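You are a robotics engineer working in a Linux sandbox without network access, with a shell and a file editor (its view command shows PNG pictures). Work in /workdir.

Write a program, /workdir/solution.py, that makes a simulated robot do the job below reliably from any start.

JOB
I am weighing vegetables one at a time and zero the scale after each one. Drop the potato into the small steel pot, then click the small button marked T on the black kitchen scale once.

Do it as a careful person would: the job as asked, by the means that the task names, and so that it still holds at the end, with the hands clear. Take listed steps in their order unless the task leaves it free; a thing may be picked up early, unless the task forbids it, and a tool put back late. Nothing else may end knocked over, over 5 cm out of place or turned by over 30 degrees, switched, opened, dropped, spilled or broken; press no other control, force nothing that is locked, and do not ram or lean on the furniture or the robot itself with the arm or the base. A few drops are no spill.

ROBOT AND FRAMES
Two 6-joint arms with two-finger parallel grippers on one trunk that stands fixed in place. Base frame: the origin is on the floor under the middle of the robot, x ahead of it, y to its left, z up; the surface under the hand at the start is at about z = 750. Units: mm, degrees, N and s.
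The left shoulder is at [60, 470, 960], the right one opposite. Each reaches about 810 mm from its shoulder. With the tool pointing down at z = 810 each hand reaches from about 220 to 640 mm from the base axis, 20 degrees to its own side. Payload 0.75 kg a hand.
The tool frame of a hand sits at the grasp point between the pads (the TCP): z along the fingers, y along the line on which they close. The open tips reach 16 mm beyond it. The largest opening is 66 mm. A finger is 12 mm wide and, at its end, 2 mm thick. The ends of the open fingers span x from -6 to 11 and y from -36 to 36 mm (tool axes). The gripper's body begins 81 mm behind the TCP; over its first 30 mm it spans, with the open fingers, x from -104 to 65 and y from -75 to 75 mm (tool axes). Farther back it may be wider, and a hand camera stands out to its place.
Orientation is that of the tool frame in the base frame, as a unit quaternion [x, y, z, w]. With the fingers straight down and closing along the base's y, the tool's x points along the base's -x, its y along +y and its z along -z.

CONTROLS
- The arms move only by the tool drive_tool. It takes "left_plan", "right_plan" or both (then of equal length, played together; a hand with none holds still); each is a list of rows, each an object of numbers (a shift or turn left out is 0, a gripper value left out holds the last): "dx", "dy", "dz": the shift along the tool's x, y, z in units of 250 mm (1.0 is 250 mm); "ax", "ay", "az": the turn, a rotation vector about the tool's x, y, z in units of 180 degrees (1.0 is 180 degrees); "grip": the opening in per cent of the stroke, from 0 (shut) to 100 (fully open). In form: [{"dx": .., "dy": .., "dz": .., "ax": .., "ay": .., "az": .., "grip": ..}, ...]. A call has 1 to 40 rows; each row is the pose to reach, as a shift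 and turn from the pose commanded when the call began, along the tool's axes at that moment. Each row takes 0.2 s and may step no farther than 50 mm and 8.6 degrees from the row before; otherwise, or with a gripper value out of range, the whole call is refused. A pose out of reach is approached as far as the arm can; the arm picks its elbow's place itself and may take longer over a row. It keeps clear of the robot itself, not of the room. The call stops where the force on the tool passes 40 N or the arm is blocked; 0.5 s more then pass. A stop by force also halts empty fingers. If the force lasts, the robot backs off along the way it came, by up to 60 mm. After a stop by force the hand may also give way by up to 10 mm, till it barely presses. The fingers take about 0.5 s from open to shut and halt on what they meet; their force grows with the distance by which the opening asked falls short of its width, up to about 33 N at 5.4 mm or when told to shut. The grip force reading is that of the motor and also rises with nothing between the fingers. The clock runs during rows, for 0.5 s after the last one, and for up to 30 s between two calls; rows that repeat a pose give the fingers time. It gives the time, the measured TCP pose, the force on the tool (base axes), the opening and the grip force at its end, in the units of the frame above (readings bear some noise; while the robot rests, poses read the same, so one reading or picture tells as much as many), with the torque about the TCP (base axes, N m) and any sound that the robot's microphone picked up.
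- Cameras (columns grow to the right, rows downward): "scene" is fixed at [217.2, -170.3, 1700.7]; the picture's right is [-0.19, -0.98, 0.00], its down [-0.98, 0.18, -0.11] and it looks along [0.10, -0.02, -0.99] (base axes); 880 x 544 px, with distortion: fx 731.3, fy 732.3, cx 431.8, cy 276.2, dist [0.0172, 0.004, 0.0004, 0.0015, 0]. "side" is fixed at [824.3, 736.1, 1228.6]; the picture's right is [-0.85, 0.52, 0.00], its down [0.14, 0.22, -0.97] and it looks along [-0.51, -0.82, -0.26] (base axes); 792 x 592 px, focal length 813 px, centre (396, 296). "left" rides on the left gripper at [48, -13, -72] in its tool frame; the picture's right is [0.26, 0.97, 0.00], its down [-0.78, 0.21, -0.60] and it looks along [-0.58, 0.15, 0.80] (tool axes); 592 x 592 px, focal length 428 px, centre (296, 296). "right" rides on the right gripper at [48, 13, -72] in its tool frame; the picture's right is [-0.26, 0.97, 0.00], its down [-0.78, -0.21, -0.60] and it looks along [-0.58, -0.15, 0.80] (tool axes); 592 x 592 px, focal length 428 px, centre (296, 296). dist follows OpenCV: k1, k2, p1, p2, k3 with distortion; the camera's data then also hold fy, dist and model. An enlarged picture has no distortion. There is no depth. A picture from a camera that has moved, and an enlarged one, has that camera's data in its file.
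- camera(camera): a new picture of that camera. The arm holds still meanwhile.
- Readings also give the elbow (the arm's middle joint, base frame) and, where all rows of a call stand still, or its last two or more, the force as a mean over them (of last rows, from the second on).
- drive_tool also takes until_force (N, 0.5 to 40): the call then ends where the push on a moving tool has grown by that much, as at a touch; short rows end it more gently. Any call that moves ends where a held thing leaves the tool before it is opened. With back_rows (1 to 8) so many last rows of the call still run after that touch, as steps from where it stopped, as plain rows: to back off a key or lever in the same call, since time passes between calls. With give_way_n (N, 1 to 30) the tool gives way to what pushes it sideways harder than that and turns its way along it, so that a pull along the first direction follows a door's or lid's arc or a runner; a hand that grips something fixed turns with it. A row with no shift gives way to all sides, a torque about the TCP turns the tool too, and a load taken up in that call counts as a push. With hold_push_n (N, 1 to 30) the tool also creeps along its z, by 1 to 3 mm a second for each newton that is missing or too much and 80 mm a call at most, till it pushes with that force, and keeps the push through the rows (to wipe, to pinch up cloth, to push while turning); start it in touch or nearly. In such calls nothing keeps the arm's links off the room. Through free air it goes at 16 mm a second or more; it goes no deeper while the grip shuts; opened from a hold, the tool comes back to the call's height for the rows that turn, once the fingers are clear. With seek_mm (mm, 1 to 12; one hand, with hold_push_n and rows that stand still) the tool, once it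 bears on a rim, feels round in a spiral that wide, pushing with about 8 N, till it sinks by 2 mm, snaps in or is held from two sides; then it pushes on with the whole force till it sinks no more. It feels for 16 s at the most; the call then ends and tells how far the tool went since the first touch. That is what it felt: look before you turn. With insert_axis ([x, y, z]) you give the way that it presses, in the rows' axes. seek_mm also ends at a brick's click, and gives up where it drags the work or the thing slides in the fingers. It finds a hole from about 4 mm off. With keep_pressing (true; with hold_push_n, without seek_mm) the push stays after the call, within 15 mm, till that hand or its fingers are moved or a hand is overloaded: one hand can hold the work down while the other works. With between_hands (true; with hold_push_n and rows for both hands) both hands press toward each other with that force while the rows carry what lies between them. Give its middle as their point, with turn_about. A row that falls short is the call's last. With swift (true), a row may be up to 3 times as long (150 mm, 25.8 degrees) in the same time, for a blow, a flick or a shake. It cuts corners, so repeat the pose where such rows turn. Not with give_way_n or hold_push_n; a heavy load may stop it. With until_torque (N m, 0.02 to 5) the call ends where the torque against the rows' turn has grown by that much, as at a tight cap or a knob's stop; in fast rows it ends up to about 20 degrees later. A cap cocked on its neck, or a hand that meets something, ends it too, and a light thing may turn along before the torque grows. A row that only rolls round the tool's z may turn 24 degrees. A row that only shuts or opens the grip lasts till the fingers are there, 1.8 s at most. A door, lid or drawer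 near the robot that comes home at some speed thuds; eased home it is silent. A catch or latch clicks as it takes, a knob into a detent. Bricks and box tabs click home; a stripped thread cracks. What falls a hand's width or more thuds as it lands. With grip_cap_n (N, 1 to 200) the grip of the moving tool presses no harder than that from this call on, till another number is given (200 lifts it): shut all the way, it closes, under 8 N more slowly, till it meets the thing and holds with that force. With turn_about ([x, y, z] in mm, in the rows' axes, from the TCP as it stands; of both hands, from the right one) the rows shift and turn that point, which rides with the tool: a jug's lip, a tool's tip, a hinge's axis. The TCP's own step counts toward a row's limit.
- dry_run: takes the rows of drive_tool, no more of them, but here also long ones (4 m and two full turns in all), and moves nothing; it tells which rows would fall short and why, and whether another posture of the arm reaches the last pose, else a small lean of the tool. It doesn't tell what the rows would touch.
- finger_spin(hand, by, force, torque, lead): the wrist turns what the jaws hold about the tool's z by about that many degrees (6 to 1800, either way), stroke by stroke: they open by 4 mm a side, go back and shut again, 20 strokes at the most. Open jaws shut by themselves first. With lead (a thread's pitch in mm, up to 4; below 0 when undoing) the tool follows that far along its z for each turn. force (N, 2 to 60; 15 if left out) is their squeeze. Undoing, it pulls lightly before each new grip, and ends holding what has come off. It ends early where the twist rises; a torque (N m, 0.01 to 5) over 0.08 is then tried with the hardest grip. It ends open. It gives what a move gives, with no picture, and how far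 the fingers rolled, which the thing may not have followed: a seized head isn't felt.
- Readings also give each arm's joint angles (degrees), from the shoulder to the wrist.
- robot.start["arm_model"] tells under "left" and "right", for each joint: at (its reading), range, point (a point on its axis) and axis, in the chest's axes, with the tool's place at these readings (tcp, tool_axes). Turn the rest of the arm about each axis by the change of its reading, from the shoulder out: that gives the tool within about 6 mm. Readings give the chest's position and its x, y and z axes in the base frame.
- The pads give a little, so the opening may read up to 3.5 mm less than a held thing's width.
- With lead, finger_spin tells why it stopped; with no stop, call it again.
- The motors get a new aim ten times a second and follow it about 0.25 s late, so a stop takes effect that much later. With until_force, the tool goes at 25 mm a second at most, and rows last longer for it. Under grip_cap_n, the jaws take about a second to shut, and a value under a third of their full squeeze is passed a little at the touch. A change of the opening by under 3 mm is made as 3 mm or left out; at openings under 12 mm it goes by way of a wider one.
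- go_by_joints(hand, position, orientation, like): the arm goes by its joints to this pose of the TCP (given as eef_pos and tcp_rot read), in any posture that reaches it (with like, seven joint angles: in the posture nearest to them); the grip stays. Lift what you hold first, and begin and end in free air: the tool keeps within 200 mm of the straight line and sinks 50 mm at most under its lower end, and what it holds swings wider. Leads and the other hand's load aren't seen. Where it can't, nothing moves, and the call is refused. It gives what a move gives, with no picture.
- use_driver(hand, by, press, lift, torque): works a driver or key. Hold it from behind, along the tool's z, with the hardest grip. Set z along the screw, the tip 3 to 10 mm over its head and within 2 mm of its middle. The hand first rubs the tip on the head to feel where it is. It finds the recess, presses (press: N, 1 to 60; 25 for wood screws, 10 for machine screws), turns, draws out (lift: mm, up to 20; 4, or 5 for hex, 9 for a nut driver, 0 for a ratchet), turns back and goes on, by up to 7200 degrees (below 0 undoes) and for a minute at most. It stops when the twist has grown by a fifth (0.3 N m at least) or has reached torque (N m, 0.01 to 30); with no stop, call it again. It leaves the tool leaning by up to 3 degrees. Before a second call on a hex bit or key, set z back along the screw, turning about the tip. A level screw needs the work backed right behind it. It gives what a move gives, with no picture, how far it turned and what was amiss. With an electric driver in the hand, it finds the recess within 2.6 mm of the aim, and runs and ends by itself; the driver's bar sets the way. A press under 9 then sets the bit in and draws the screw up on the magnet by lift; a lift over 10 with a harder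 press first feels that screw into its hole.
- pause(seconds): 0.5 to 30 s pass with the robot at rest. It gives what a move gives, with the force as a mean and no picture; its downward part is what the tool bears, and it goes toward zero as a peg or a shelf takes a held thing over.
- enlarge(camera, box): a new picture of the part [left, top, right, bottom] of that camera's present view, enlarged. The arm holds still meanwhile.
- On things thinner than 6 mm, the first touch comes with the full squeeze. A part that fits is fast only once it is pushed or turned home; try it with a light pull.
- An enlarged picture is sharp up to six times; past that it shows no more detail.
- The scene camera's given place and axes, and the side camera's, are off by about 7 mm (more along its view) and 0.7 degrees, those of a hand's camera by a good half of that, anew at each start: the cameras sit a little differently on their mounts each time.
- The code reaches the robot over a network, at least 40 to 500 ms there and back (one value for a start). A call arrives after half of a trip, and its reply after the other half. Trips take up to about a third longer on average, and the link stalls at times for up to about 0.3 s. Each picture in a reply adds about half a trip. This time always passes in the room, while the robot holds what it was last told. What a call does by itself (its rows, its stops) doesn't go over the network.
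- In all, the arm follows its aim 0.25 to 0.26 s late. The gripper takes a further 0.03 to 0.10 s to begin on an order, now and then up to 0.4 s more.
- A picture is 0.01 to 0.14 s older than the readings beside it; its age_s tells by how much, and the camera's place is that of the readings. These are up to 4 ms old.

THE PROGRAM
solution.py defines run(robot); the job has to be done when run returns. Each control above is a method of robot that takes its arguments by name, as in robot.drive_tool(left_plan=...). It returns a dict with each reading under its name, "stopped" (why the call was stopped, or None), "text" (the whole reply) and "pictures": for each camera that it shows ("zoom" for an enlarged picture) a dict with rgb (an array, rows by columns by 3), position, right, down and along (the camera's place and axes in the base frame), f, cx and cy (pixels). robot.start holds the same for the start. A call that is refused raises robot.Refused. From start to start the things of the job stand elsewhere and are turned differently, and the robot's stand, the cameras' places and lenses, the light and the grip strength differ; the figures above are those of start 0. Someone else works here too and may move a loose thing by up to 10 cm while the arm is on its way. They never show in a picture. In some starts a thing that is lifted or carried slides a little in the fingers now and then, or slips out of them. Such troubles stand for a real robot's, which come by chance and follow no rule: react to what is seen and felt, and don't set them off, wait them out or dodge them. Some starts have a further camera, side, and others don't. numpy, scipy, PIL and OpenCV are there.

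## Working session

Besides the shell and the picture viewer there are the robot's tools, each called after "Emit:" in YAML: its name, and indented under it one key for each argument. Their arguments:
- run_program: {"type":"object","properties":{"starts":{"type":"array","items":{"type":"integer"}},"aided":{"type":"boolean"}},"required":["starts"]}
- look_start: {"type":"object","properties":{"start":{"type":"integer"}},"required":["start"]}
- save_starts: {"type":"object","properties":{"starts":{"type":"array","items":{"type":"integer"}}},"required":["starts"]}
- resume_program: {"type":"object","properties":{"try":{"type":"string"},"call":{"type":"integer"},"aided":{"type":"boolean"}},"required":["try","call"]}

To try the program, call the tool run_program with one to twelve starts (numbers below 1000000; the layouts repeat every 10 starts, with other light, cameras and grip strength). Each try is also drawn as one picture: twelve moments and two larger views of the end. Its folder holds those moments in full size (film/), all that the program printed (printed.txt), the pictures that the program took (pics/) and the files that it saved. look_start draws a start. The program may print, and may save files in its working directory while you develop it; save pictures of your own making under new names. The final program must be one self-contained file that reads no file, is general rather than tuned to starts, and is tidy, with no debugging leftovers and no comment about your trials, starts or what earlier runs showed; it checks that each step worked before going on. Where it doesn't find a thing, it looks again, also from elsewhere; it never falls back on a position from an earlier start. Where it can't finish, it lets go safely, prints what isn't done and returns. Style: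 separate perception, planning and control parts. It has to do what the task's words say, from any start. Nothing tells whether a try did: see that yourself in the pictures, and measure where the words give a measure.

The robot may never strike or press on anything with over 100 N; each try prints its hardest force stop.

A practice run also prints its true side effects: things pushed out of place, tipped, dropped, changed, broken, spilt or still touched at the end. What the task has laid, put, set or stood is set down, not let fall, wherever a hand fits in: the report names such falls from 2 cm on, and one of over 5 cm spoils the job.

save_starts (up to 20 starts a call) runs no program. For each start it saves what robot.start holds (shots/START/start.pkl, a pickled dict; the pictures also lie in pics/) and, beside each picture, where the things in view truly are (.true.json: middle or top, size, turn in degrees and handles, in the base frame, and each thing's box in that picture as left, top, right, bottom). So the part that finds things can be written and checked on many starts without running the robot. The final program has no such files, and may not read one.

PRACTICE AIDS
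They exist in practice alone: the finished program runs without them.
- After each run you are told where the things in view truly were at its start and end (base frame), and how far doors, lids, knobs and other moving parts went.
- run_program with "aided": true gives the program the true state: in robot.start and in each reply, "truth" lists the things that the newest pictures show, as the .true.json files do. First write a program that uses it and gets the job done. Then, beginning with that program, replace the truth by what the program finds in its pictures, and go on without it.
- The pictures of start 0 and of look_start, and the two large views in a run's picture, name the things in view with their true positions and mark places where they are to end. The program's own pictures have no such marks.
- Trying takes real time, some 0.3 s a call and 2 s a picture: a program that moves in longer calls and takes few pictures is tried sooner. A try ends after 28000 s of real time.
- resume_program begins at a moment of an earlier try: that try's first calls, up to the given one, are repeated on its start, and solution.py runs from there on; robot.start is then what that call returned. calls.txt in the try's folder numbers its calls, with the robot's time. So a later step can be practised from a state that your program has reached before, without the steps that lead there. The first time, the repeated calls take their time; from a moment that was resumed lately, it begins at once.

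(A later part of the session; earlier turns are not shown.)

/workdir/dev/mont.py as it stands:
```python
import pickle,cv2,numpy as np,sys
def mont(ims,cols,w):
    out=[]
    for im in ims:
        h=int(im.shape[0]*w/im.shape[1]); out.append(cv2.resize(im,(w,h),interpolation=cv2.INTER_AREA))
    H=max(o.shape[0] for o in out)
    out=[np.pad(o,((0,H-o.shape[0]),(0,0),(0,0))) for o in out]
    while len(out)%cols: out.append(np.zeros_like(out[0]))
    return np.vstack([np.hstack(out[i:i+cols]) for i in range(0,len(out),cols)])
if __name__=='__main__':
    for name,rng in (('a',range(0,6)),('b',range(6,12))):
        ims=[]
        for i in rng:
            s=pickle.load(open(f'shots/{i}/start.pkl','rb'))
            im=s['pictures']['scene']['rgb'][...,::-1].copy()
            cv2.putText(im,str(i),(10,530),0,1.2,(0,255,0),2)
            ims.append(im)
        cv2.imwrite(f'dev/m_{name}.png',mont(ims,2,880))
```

```bash
cd /workdir; python3 -c "
import sys; sys.path.insert(0,'dev')
from mont import *
for c in ('left','right'):
    ims=[]
    for i in range(1,13):
        s=pickle.load(open(f'shots/{i}/start.pkl','rb'))
        im=s['pictures'][c]['rgb'][...,::-1].copy()
        cv2.putText(im,str(i),(10,580),0,1.2,(0,255,0),2)
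        ims.append(im)
    cv2.imwrite(f'dev/m_{c}.png',mont(ims,4,440))
for i in range(20):
    s=pickle.load(open(f'shots/{i}/start.pkl','rb'))
    print(i,[(c,p['rgb'].shape[:2],p['f'],p.get('dist') is not None) for c,p in s['pictures'].items()])
"
```

```text
0 [('scene', (544, 880), 731.3, True), ('right', (592, 592), 428.5, False), ('left', (592, 592), 428.5, False), ('side', (592, 792), 813.3, False)]
1 [('scene', (544, 880), 731.5, True), ('right', (592, 592), 428.5, False), ('left', (592, 592), 428.5, False), ('side', (592, 792), 806.3, False)]
2 [('scene', (544, 880), 634.4, True), ('right', (592, 592), 428.5, False), ('left', (592, 592), 428.5, False), ('side', (592, 792), 813.3, False)]
3 [('scene', (544, 880), 679.4, True), ('right', (592, 592), 428.5, False), ('left', (592, 592), 428.5, False), ('side', (592, 792), 813.3, False)]
4 [('scene', (544, 880), 661.5, True), ('right', (592, 592), 428.5, False), ('left', (592, 592), 428.5, False), ('side', (592, 792), 773.8, False)]
5 [('scene', (544, 880), 731.5, True), ('right', (592, 592), 428.5, False), ('left', (592, 592), 428.5, False), ('side', (592, 792), 813.3, False)]
6 [('scene', (544, 880), 701.0, True), ('right', (592, 592), 428.5, False), ('left', (592, 592), 428.5, False), ('side', (592, 792), 805.3, False)]
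7 [('scene', (544, 880), 658.2, True), ('right', (592, 592), 428.5, False), ('left', (592, 592), 428.5, False), ('side', (592, 792), 765.0, False)]
8 [('scene', (544, 880), 731.5, True), ('right', (592, 592), 428.5, False), ('left', (592, 592), 428.5, False), ('side', (592, 792), 813.3, False)]
9 [('scene', (544, 880), 731.5, True), ('right', (592, 592), 428.5, False), ('left', (592, 592), 428.5, False), ('side', (592, 792), 813.3, False)]
10 [('scene', (544, 880), 731.5, True), ('right', (592, 592), 428.5, False), ('left', (592, 592), 428.5, False), ('side', (592, 792), 742.1, False)]
11 [('scene', (544, 880), 731.5, True), ('right', (592, 592), 428.5, False), ('left', (592, 592), 428.5, False), ('side', (592, 792), 813.3, False)]
12 [('scene', (544, 880), 685.5, True), ('right', (592, 592), 428.5, False), ('left', (592, 592), 428.5, False), ('side', (592, 792), 813.3, False)]
13 [('scene', (544, 880), 731.5, True), ('right', (592, 592), 428.5, False), ('left', (592, 592), 428.5, False), ('side', (592, 792), 805.5, False)]
14 [('scene', (544, 880), 647.3, True), ('right', (592, 592), 428.5, False), ('left', (592, 592), 428.5, False), ('side', (592, 792), 712.1, False)]
15 [('scene', (544, 880), 679.8, True), ('right', (592, 592), 428.5, False), ('left', (592, 592), 428.5, False), ('side', (592, 792), 813.3, False)]
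16 [('scene', (544, 880), 636.1, True), ('right', (592, 592), 428.5, False), ('left', (592, 592), 428.5, False), ('side', (592, 792), 813.3, False)]
17 [('scene', (544, 880), 731.5, True), ('right', (592, 592), 428.5, False), ('left', (592, 592), 428.5, False), ('side', (592, 792), 784.5, False)]
18 [('scene', (544, 880), 656.7, True), ('right', (592, 592), 428.5, False), ('left', (592, 592), 428.5, False), ('side', (592, 792), 813.3, False)]
19 [('scene', (544, 880), 731.5, True), ('right', (592, 592), 428.5, False), ('left', (592, 592), 428.5, False), ('side', (592, 792), 813.3, False)]
```

View /workdir/dev/m_left.png

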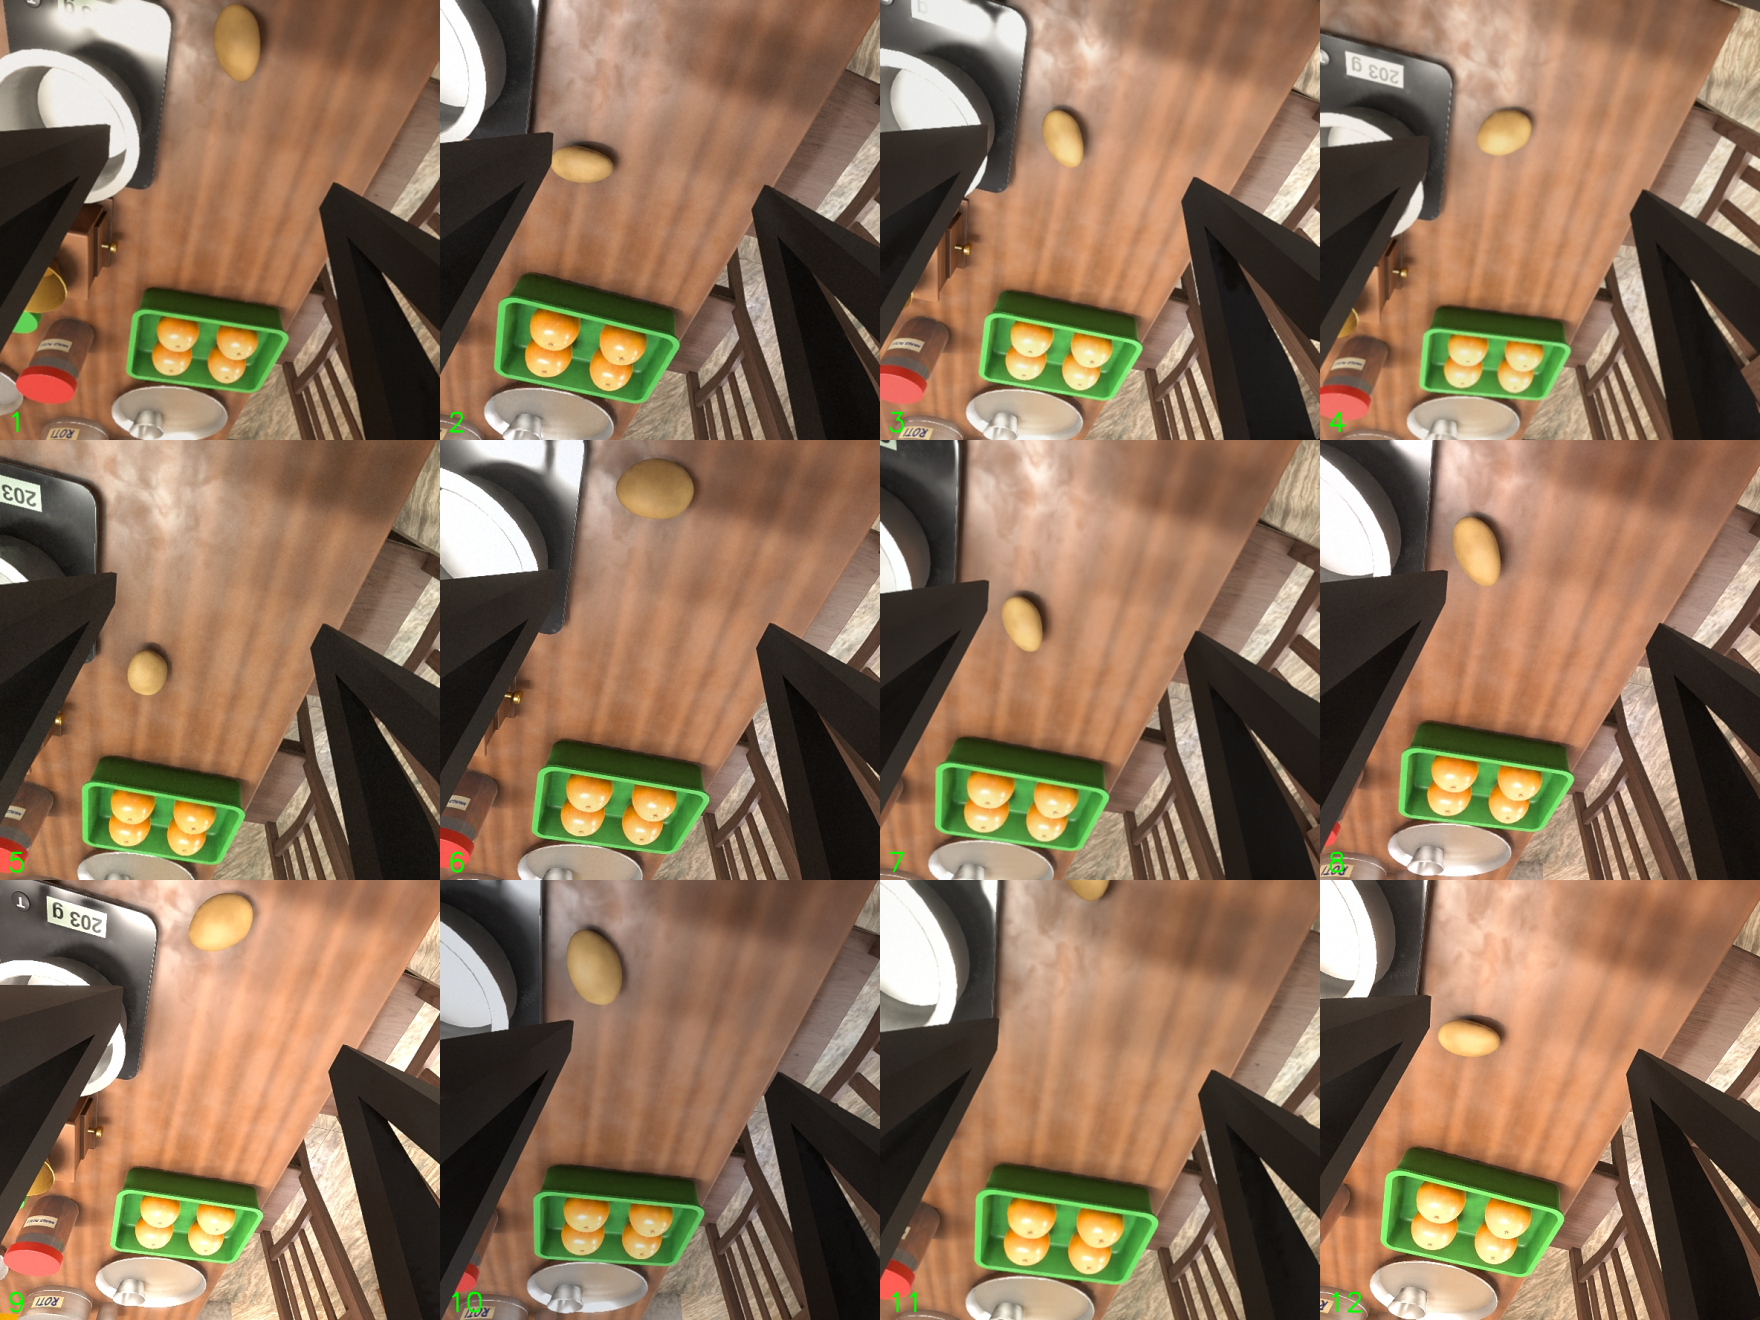

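View /workdir/dev/m_right.png

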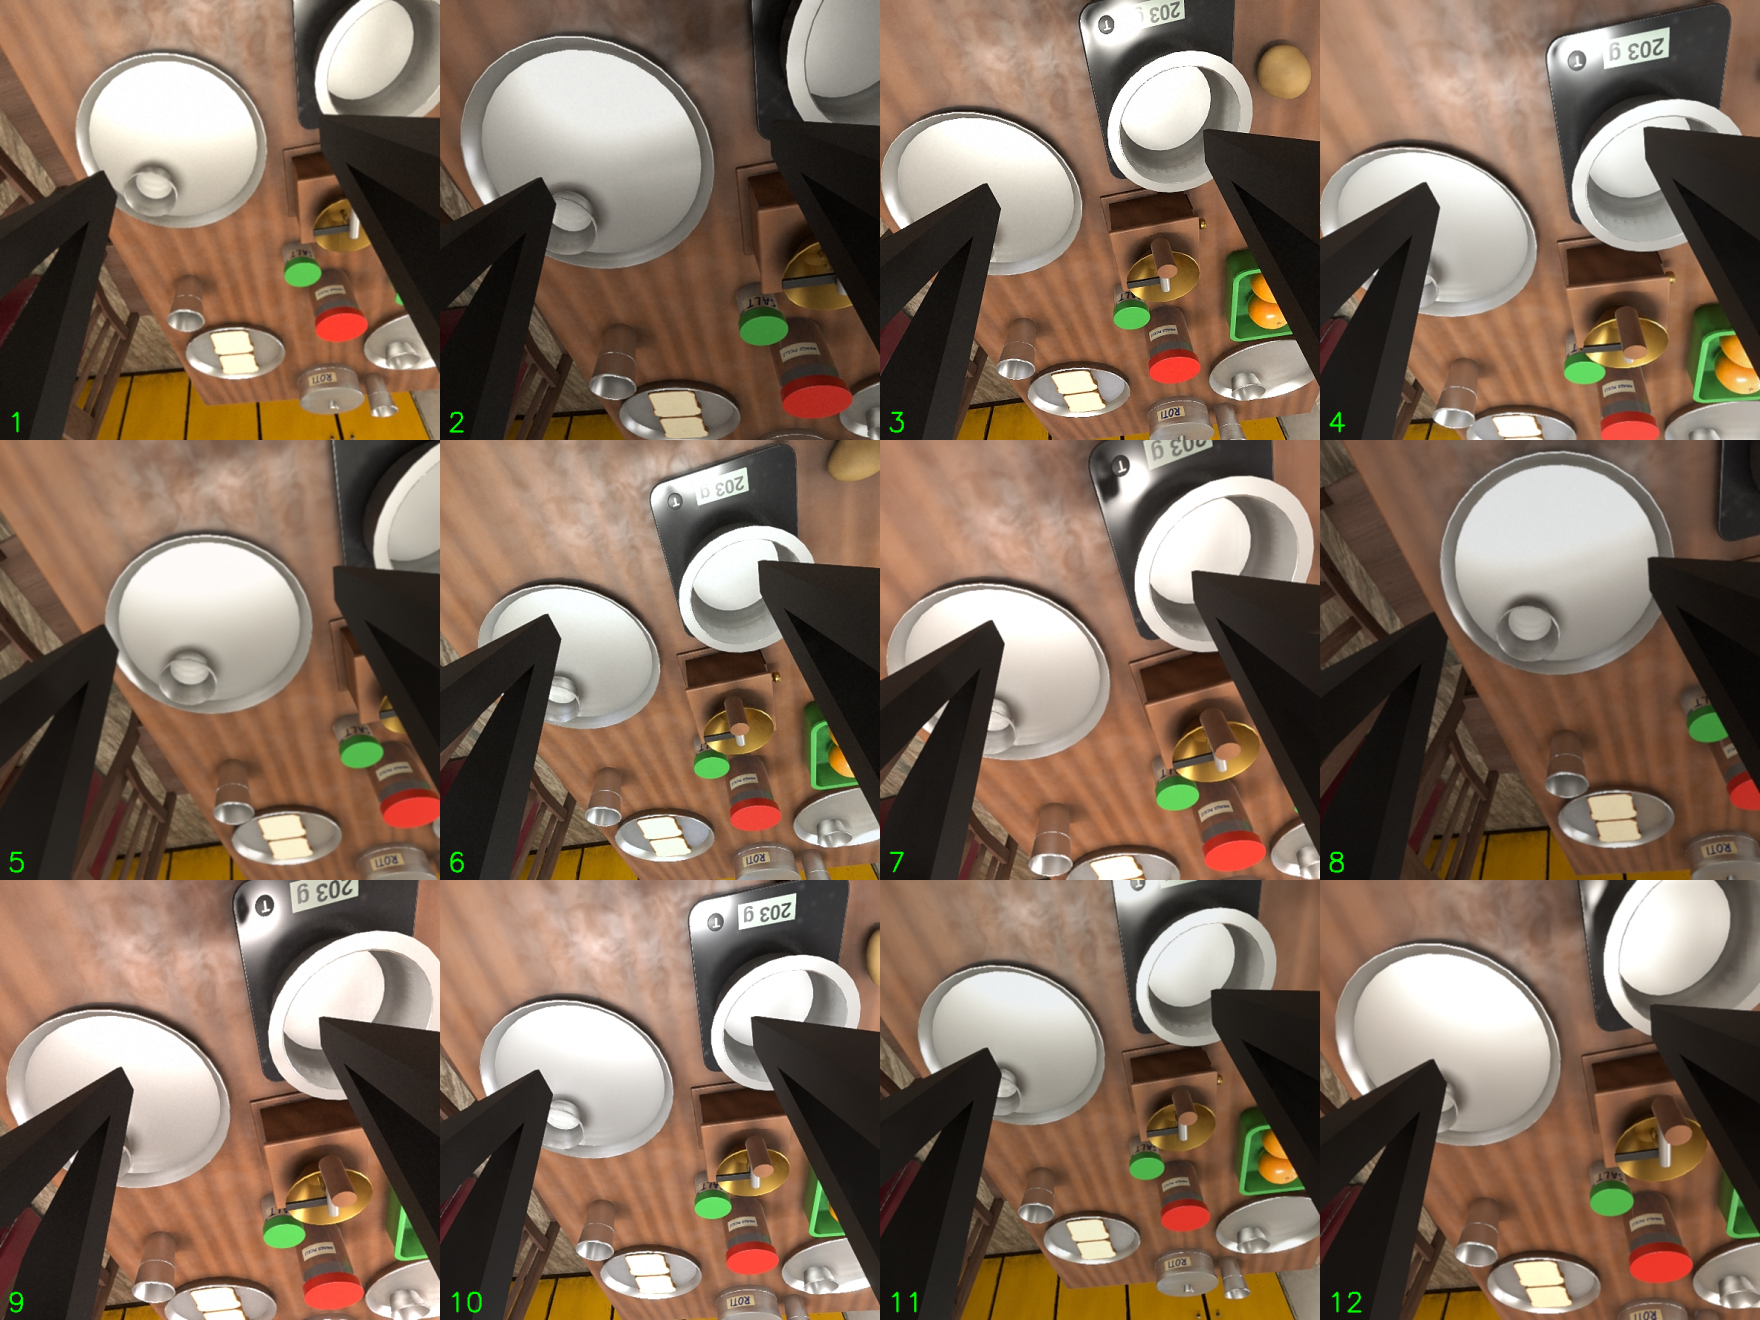

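```bash
cd /workdir; cat > dev/base.py <<'E'
import numpy as np, pickle, cv2
from scipy.spatial.transform import Rotation as Rot
DOWN=np.array([[-1.,0,0],[0,1,0],[0,0,-1]])
def ori(yaw,pitch=0,roll=0):
    return Rot.from_euler('z',yaw,degrees=True).as_matrix()@DOWN@Rot.from_euler('YX',[pitch,roll],degrees=True).as_matrix()
class X:
    def __init__(s,robot):
        s.r=robot; s.last=dict(robot.start); s.log=[]
    def note(s,tag,rep):
        s.last.update(rep); s.log.append((tag,rep)); return rep
    def pose(s,h):
        return np.array(s.last[h+'_eef_pos']),Rot.from_quat(s.last[h+'_tcp_rot']).as_matrix()
    def rows(s,h,p,R,step=30,astep=7,grip=None,hold=1):
        p0,R0=s.pose(h)
        d=R0.T@(np.array(p)-p0); w=Rot.from_matrix(R0.T@R).as_rotvec(degrees=True)
        n=int(max(1,np.ceil(np.linalg.norm(d)/step),np.ceil(np.linalg.norm(w)/astep)))
        out=[]
        for k in list(range(1,n+1))+[n]*hold:
            a=d*k/n/250; b=w*k/n/180
            row=dict(dx=a[0],dy=a[1],dz=a[2],ax=b[0],ay=b[1],az=b[2])
            row={k:float(v) for k,v in row.items()}
            if grip is not None: row['grip']=grip
            out.append(row)
        return out
    def move(s,h,p,R,tag='move',step=30,grip=None,hold=1,**kw):
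        rep=s.r.drive_tool(**{h+'_plan':s.rows(h,p,R,step=step,grip=grip,hold=hold)},**kw)
        s.note(tag,rep); p1,R1=s.pose(h)
        print(tag,h,'t',rep['time_s'],'err',np.round(p1-p,1),np.round(Rot.from_matrix(R1@R.T).as_rotvec(degrees=True),1),'F',rep[h+'_wrist_force'],'open',rep[h+'_opening'],rep[h+'_grasp_force'],'stop',rep['stopped'],list(rep['pictures']))
        return rep
    def cam(s,c,tag='cam'):
        return s.note(tag,s.r.camera(camera=c))
    def save(s,name='log.pkl'):
        pickle.dump(s.log,open(name,'wb'))
E
cat dev/base.py > solution.py; cat >> solution.py <<'E'
def run(robot):
    x=X(robot)
    print([k for k in robot.start]); print([m for m in dir(robot) if not m.startswith('_')])
    T={t['name']:t for t in robot.start['truth']}
    rep=x.move('left',[330,330,1060],ori(0))
    print(rep['text']); print([k for k in rep])
    pot=np.array(T['small steel pot']['centre'])
    x.move('right',pot+[-110,0,220],ori(0))
    x.move('right',pot+[-110,0,220],ori(0))
    rep=x.cam('right'); print(rep['text'])
    x.cam('scene')
    side=robot.start['pictures']['side']
    a=side['along']; yaw=np.degrees(np.arctan2(-a[1],-a[0]))
    for dy,g in ((0,100),(0,0),(-90,100)):
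        x.move('right',[380,-100,1000],ori(yaw+dy),grip=g,hold=3)
        p,R=x.pose('right')
        q=p+[0,0,80]-side['position']; u=side['cx']+side['f']*(q@side['right'])/(q@side['along']); v=side['cy']+side['f']*(q@side['down'])/(q@side['along'])
        rep=x.note('zoom',robot.enlarge(camera='side',box=[int(u-120),int(v-120),int(u+120),int(v+120)]))
        print(rep['text']); print({k:(v if k!='rgb' else v.shape) for k,v in rep['pictures']['zoom'].items()})
        x.cam('right')
    rep=robot.dry_run(right_plan=x.rows('right',[600,100,900],ori(0)))
    print(rep)
    x.save()
E
```

```text
(no output)
```

Emit:
run_program:
  starts: [0]
  aided: true

```text
start 0: the program ran to its end; ended at 16 s after 15 calls; force stops 0; side effects: none; picture: runs/002_start0/film.png
truly, at the start (base frame, mm): potato middle [404.0, -23.0, 772.0], turned -170.0 degrees; small steel pot middle [438.0, -160.0, 808.0], turned -90.0 degrees; kitchen scale tare button middle [334.0, -215.0, 769.0], slid to -0.0 (shut 0.0, open 2.0); spice mill crank middle [566.0, -200.0, 909.0], turned to 0.0 degrees (shut 0.0, open 360.0); kitchen scale middle [420.0, -160.0, 759.0], turned -90.0 degrees; steel plate middle [530.0, -440.0, 762.0], turned 102.0 degrees; steel bowl middle [580.0, -490.0, 773.0], turned 157.0 degrees; spice mill drawer middle [630.0, -178.0, 774.0], slid to 0.0 (shut 0.0, open 70.0); box spice mill middle [630.0, -200.0, 816.0], turned 180.0 degrees
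truly, at the end (base frame, mm): potato middle [404.0, -23.0, 772.0], turned -170.0 degrees; small steel pot middle [438.0, -160.0, 808.0], turned -90.0 degrees; kitchen scale tare button middle [334.0, -215.0, 769.0], slid to -0.0 (shut 0.0, open 2.0); spice mill crank middle [566.0, -200.0, 909.0], turned to 0.0 degrees (shut 0.0, open 360.0); kitchen scale middle [420.0, -160.0, 759.0], turned -90.0 degrees; box spice mill middle [630.0, -200.0, 816.0], turned 180.0 degrees; spice mill drawer middle [630.0, -178.0, 774.0], slid to 0.0 (shut 0.0, open 70.0); steel plate middle [530.0, -440.0, 762.0], turned 102.0 degrees
truly, parts that move: kitchen scale tare button slides from 0 (shut) to 2 (open) mm: -0 at the start, -0 to -0 on the way, -0 at the end; spice mill crank turns from 0 (shut) to 360 (open) degrees: 0 at the start, 0 to 0 on the way, 0 at the end; spice mill drawer slides from 0 (shut) to 70 (open) mm: 0 at the start, 0 to 0 on the way, 0 at the end
  0.1 -0. ] F [-7.1, -8.6, -2.7] open 0.0 25.6 stop None []
2.47 times; it has an f, cx and cy of its own
{'position': array([ 824.3,  736.1, 1228.6]), 'right': array([-0.8522,  0.5233,  0.    ]), 'down': array([ 0.137 ,  0.223 , -0.9651]), 'along': array([-0.505 , -0.8225, -0.2617]), 'f': 2006.0, 'cx': 524.3, 'cy': 515.5, 'age_s': 0.081, 'rgb': (592, 792, 3)}
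move right t 15.6 err [ 0.7 -0.2 -0.2] [-0.3 -0.  -0. ] F [3.5, 2.9, 4.2] open 65.8 0.1 stop None []
2.47 times; it has an f, cx and cy of its own
{'position': array([ 824.3,  736.1, 1228.6]), 'right': array([-0.8522,  0.5233,  0.    ]), 'down': array([ 0.137 ,  0.223 , -0.9651]), 'along': array([-0.505 , -0.8225, -0.2617]), 'f': 2006.0, 'cx': 521.8, 'cy': 515.5, 'age_s': 0.075, 'rgb': (592, 792, 3)}
{'stopped': None, 'text': 'right hand would fall short: row 3, 4, 5, 6, 7, 8, 9, 10, 11, 12 (row 3: the arm is stretched; short by 4.0 mm and 0.0 degrees; no clear posture reaches the last pose from here)', 'right hand would fall short': 'row 3, 4, 5, 6, 7, 8, 9, 10, 11, 12 (row 3: the arm is stretched; short by 4.0 mm and 0.0 degrees; no clear posture reaches the last pose from here)', 'truth': [{'name': 'potato', 'centre': [404.0, -23.0, 772.0], 'size': [72.0, 52.0, 44.0], 'yaw': -170.0, 'tilt': 0, 'foot_top_z': [750.0, 794.0]}, {'name': 'small steel pot', 'centre': [438.0, -160.0, 808.0], 'size': [130.0, 130.0, 80.0], 'yaw': -90.0, 'tilt': 0, 'foot_top_z': [768.0, 848.0]}, {'name': 'kitchen scale tare button', 'centre': [334.0, -215.0, 769.0], 'handles': [[334.0, -215.0, 771.0]], 'moves': 'slides', 'axis': [0.0, 0.0, -1.0], 'now': -0.0, 'shut_open': [0.0, 2.0]}, {'name': 'spice mill crank', 'centre': [566.0, -200.0, 909.0], 'handles': [[555.0, -200.0, 918.0]], 'moves': 'turns', 'axis': [0.0, 0.0, 1.0], 'pivot': [630.0, -200.0, 890.0], 'now': 0.0, 'shut_open': [0.0, 360.0]}, {'name': 'kitchen scale', 'centre': [420.0, -160.0, 759.0], 'size': [170.0, 220.0, 18.0], 'yaw': -90.0, 'tilt': 0, 'foot_top_z': [750.0, 768.0]}, {'name': 'box spice mill', 'centre': [630.0, -200.0, 816.0], 'size': [140.0, 140.0, 132.0], 'yaw': 180.0, 'tilt': 0, 'foot_top_z': [750.0, 882.0]}, {'name':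 'spice mill drawer', 'centre': [630.0, -178.0, 774.0], 'handles': [[630.0, -119.0, 780.0]], 'moves': 'slides', 'axis': [0.0, 1.0, 0.0], 'now': 0.0, 'shut_open': [0.0, 70.0]}, {'name': 'steel plate', 'centre': [530.0, -440.0, 762.0], 'size': [290.0, 276.0, 23.0], 'yaw': 102.0, 'tilt': 0, 'foot_top_z': [750.0, 773.0]}], 'pictures': {}}
```

```bash
cd /workdir; ls runs/002_start0 runs/002_start0/pics; cut -c1-400 runs/002_start0/printed.txt | head -60; cat runs/002_start0/calls.txt | cut -c1-200; python3 -c "
import sys,glob; sys.path.insert(0,'dev')
from mont import *
fs=sorted(glob.glob('runs/002_start0/pics/*zoom*.png'))
cv2.imwrite('dev/v.png',mont([cv2.imread(f)[:,100:692] for f in fs]+[cv2.imread(f) for f in sorted(glob.glob('runs/002_start0/pics/*right.png'))[-4:-1]],3,592))
"
```

```text
runs/002_start0:
calls.txt
film
film.png
log.pkl
pics
printed.txt
solution.py

runs/002_start0/pics:
000_left.json
000_left.png
000_right.json
000_right.png
000_scene.json
000_scene.png
000_side.json
000_side.png
005_right.json
005_right.png
006_scene.json
006_scene.png
008_zoom.json
008_zoom.png
009_right.json
009_right.png
011_zoom.json
011_zoom.png
012_right.json
012_right.png
015_zoom.json
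015_zoom.png
016_right.json
016_right.png
['stopped', 'text', 'time_s', 'left_eef_pos', 'left_tcp_rot', 'left_wrist_force', 'left_moment', 'left_opening', 'left_grasp_force', 'left_joint angles', 'left_elbow', 'right_eef_pos', 'right_tcp_rot', 'right_wrist_force', 'right_moment', 'right_opening', 'right_grasp_force', 'right_joint angles', 'right_elbow', 'chest position', 'chest axes', 'truth', 'pictures', 'arm_model']
['Refused', 'start']
move left t 3.0 err [ 2.8 -1.5 -1.3] [-0.6  0.5  0.1] F [13.3, -8.1, 4.3] open 66.0 0.2 stop None []
time_s: 3.0
left_eef_pos: [332.8, 328.5, 1058.7]
left_tcp_rot: [-0.001, 1.0, -0.005, -0.004]
left_wrist_force: [13.3, -8.1, 4.3]
left_moment: [-0.12, -0.41, 0.05]
left_opening: 66.0
left_grasp_force: 0.2
left_joint angles: [26.9, -9.8, 0.0, 101.3, 0.8, 88.6, 27.0]
left_elbow: [66.9, 466.9, 1266.0]
right_eef_pos: [394.4, -404.6, 1119.6]
right_tcp_rot: [-0.001, 1.0, -0.001, -0.004]
right_wrist_force: [0.9, 0.9, 0.7]
right_moment: [-0.07, 0.02, -0.02]
right_opening: 66.0
right_grasp_force: 0.1
right_joint angles: [11.1, -2.2, 0.0, 81.3, 0.0, 101.5, 10.9]
right_elbow: [107.1, -461.1, 1261.8]
left joints allow a turn about the tool's z of: [200.0, -140.0]
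chest position: [0.0, 0.1, 959.9]
chest axes: [[1.0, 0.0, 0.0], [0.0, 1.0, 0.0], [0.0, 0.0, 1.0]]
['stopped', 'text', 'time_s', 'left_eef_pos', 'left_tcp_rot', 'left_wrist_force', 'left_moment', 'left_opening', 'left_grasp_force', 'left_joint angles', 'left_elbow', 'right_eef_pos', 'right_tcp_rot', 'right_wrist_force', 'right_moment', 'right_opening', 'right_grasp_force', 'right_joint angles', 'right_elbow', "left joints allow a turn about the tool's z of", 'chest position', 'chest axes', 'tru
move right t 5.6 err [-1.6 -1.8  1.8] [-0.7 -0.3 -0.2] F [-10.3, -11.7, -4.0] open 66.0 0.0 stop None []
move right t 6.6 err [-0.7  0.4 -0.5] [-0.2  0.1  0.3] F [-10.7, -11.4, -5.4] open 66.0 0.0 stop None []
taken
move right t 9.9 err [ 1.3  0.4 -1.6] [ 0.4 -0.  -0. ] F [-14.1, -15.5, -4.8] open 66.0 0.1 stop None []
2.47 times; it has an f, cx and cy of its own
{'position': array([ 824.3,  736.1, 1228.6]), 'right': array([-0.8522,  0.5233,  0.    ]), 'down': array([ 0.137 ,  0.223 , -0.9651]), 'along': array([-0.505 , -0.8225, -0.2617]), 'f': 2006.0, 'cx': 524.3, 'cy': 513.1, 'age_s': 0.068, 'rgb': (592, 792, 3)}
move right t 11.5 err [ 1.6  0.4 -0.4] [ 0.4  0.1 -0. ] F [-7.1, -8.6, -2.7] open 0.0 25.6 stop None []
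2.47 times; it has an f, cx and cy of its own
{'position': array([ 824.3,  736.1, 1228.6]), 'right': array([-0.8522,  0.5233,  0.    ]), 'down': array([ 0.137 ,  0.223 , -0.9651]), 'along': array([-0.505 , -0.8225, -0.2617]), 'f': 2006.0, 'cx': 524.3, 'cy': 515.5, 'age_s': 0.081, 'rgb': (592, 792, 3)}
move right t 15.6 err [ 0.7 -0.2 -0.2] [-0.3 -0.  -0. ] F [3.5, 2.9, 4.2] open 65.8 0.1 stop None []
2.47 times; it has an f, cx and cy of its own
{'position': array([ 824.3,  736.1, 1228.6]), 'right': array([-0.8522,  0.5233,  0.    ]), 'down': array([ 0.137 ,  0.223 , -0.9651]), 'along': array([-0.505 , -0.8225, -0.2617]), 'f': 2006.0, 'cx': 521.8, 'cy': 515.5, 'age_s': 0.075, 'rgb': (592, 792, 3)}
{'stopped': None, 'text': 'right hand would fall short: row 3, 4, 5, 6, 7, 8, 9, 10, 11, 12 (row 3: the arm is stretched; short by 4.0 mm and 0.0 degrees; no clear posture reaches the last pose from here)', 'right hand would fall short': 'row 3, 4, 5, 6, 7, 8, 9, 10, 11, 12 (row 3: the arm is stretched; short by 4.0 mm and 0.0 degrees; no clear posture reaches the last pose from here)', 'truth': [
1 3.0 s drive_tool
2 5.6 s drive_tool
3 6.6 s drive_tool
4 6.7 s camera
5 6.8 s camera
6 9.9 s drive_tool
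7 9.9 s enlarge
8 10.1 s camera
9 11.5 s drive_tool
10 11.6 s enlarge
11 11.7 s camera
12 15.6 s drive_tool
13 15.7 s enlarge
14 15.8 s camera
15 15.9 s dry_run
```

View /workdir/dev/v.png

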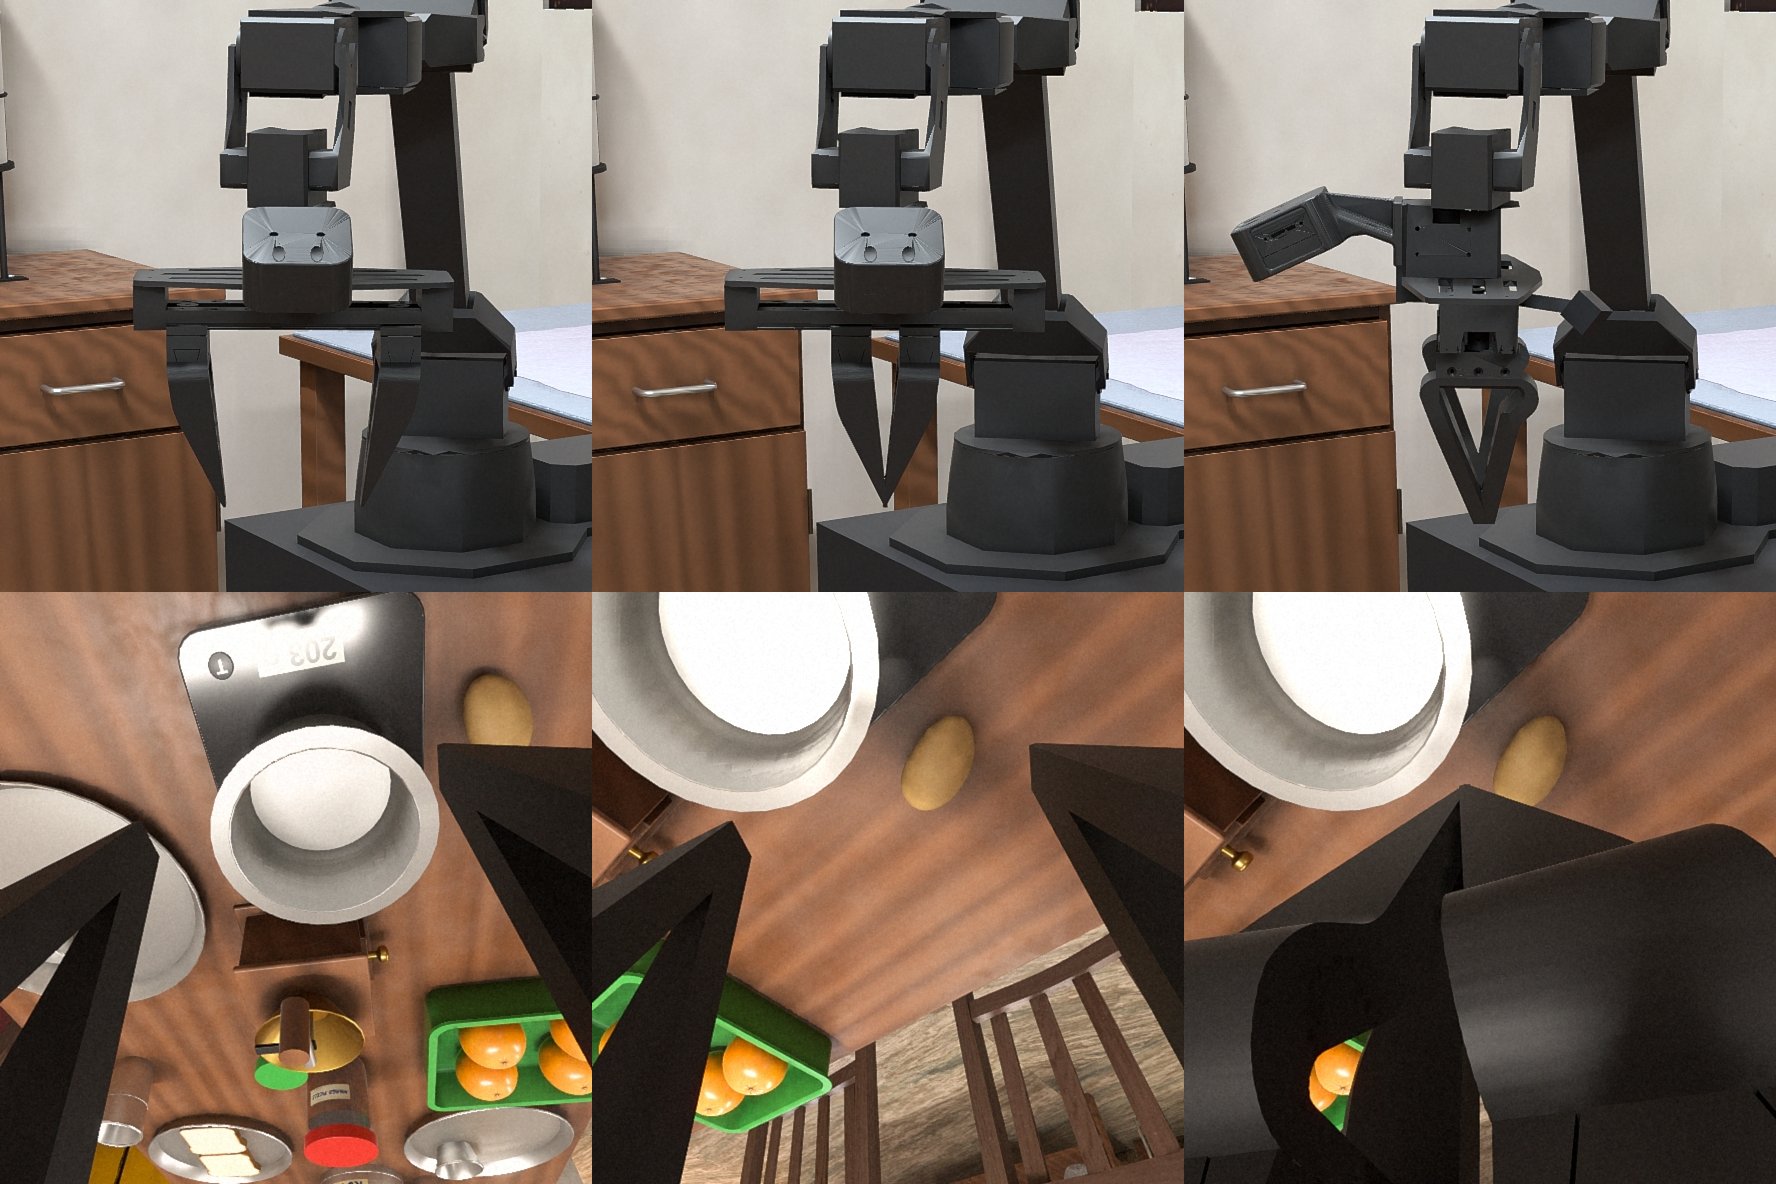

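```bash
cd /workdir; cat dev/base.py > solution.py; cat >> solution.py <<'E'
def run(robot):
    x=X(robot)
    T={t['name']:t for t in robot.start['truth']}
    x.note('start',robot.start)
    x.move('left',[330,380,1060],ori(0))
    x.move('right',[330,-400,1060],ori(0))
    x.cam('scene')
    pot=np.array(T['small steel pot']['centre']); b=pot+[-104,-55,-37]
    if robot.start['pictures']['scene']['f']<700:
        sc=robot.start['pictures']['scene']; q=b+[0,40,0]-sc['position']; u=sc['cx']+sc['f']*(q@sc['right'])/(q@sc['along']); v=sc['cy']+sc['f']*(q@sc['down'])/(q@sc['along'])
        x.note('zoom',robot.enlarge(camera='scene',box=[int(u-75),int(v-60),int(u+75),int(v+60)]))
    for tag,p,R in [('look',pot+[-130,0,220],ori(0)),
                    ('look_tilt',pot+[-160,0,170],ori(0,-15)),
                    ('look45',pot+[-110,-90,220],ori(45)),
                    ('look90',pot+[-30,-110,220],ori(90)),
                    ('look-45',pot+[-110,60,220],ori(-45)),
                    ('pot',pot+[0,0,140],ori(30)),
                    ('b1',b+[0,0,150],ori(0)),
                    ('b2',b+[0,0,80],ori(0)),
                    ('b3',b+[0,0,45],ori(0)),
                    ]:
        x.move('right',p,R,tag=tag)
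        x.cam('right',tag)
    x.move('right',b+[0,0,200],ori(0))
    x.save()
E
```

```text
(no output)
```

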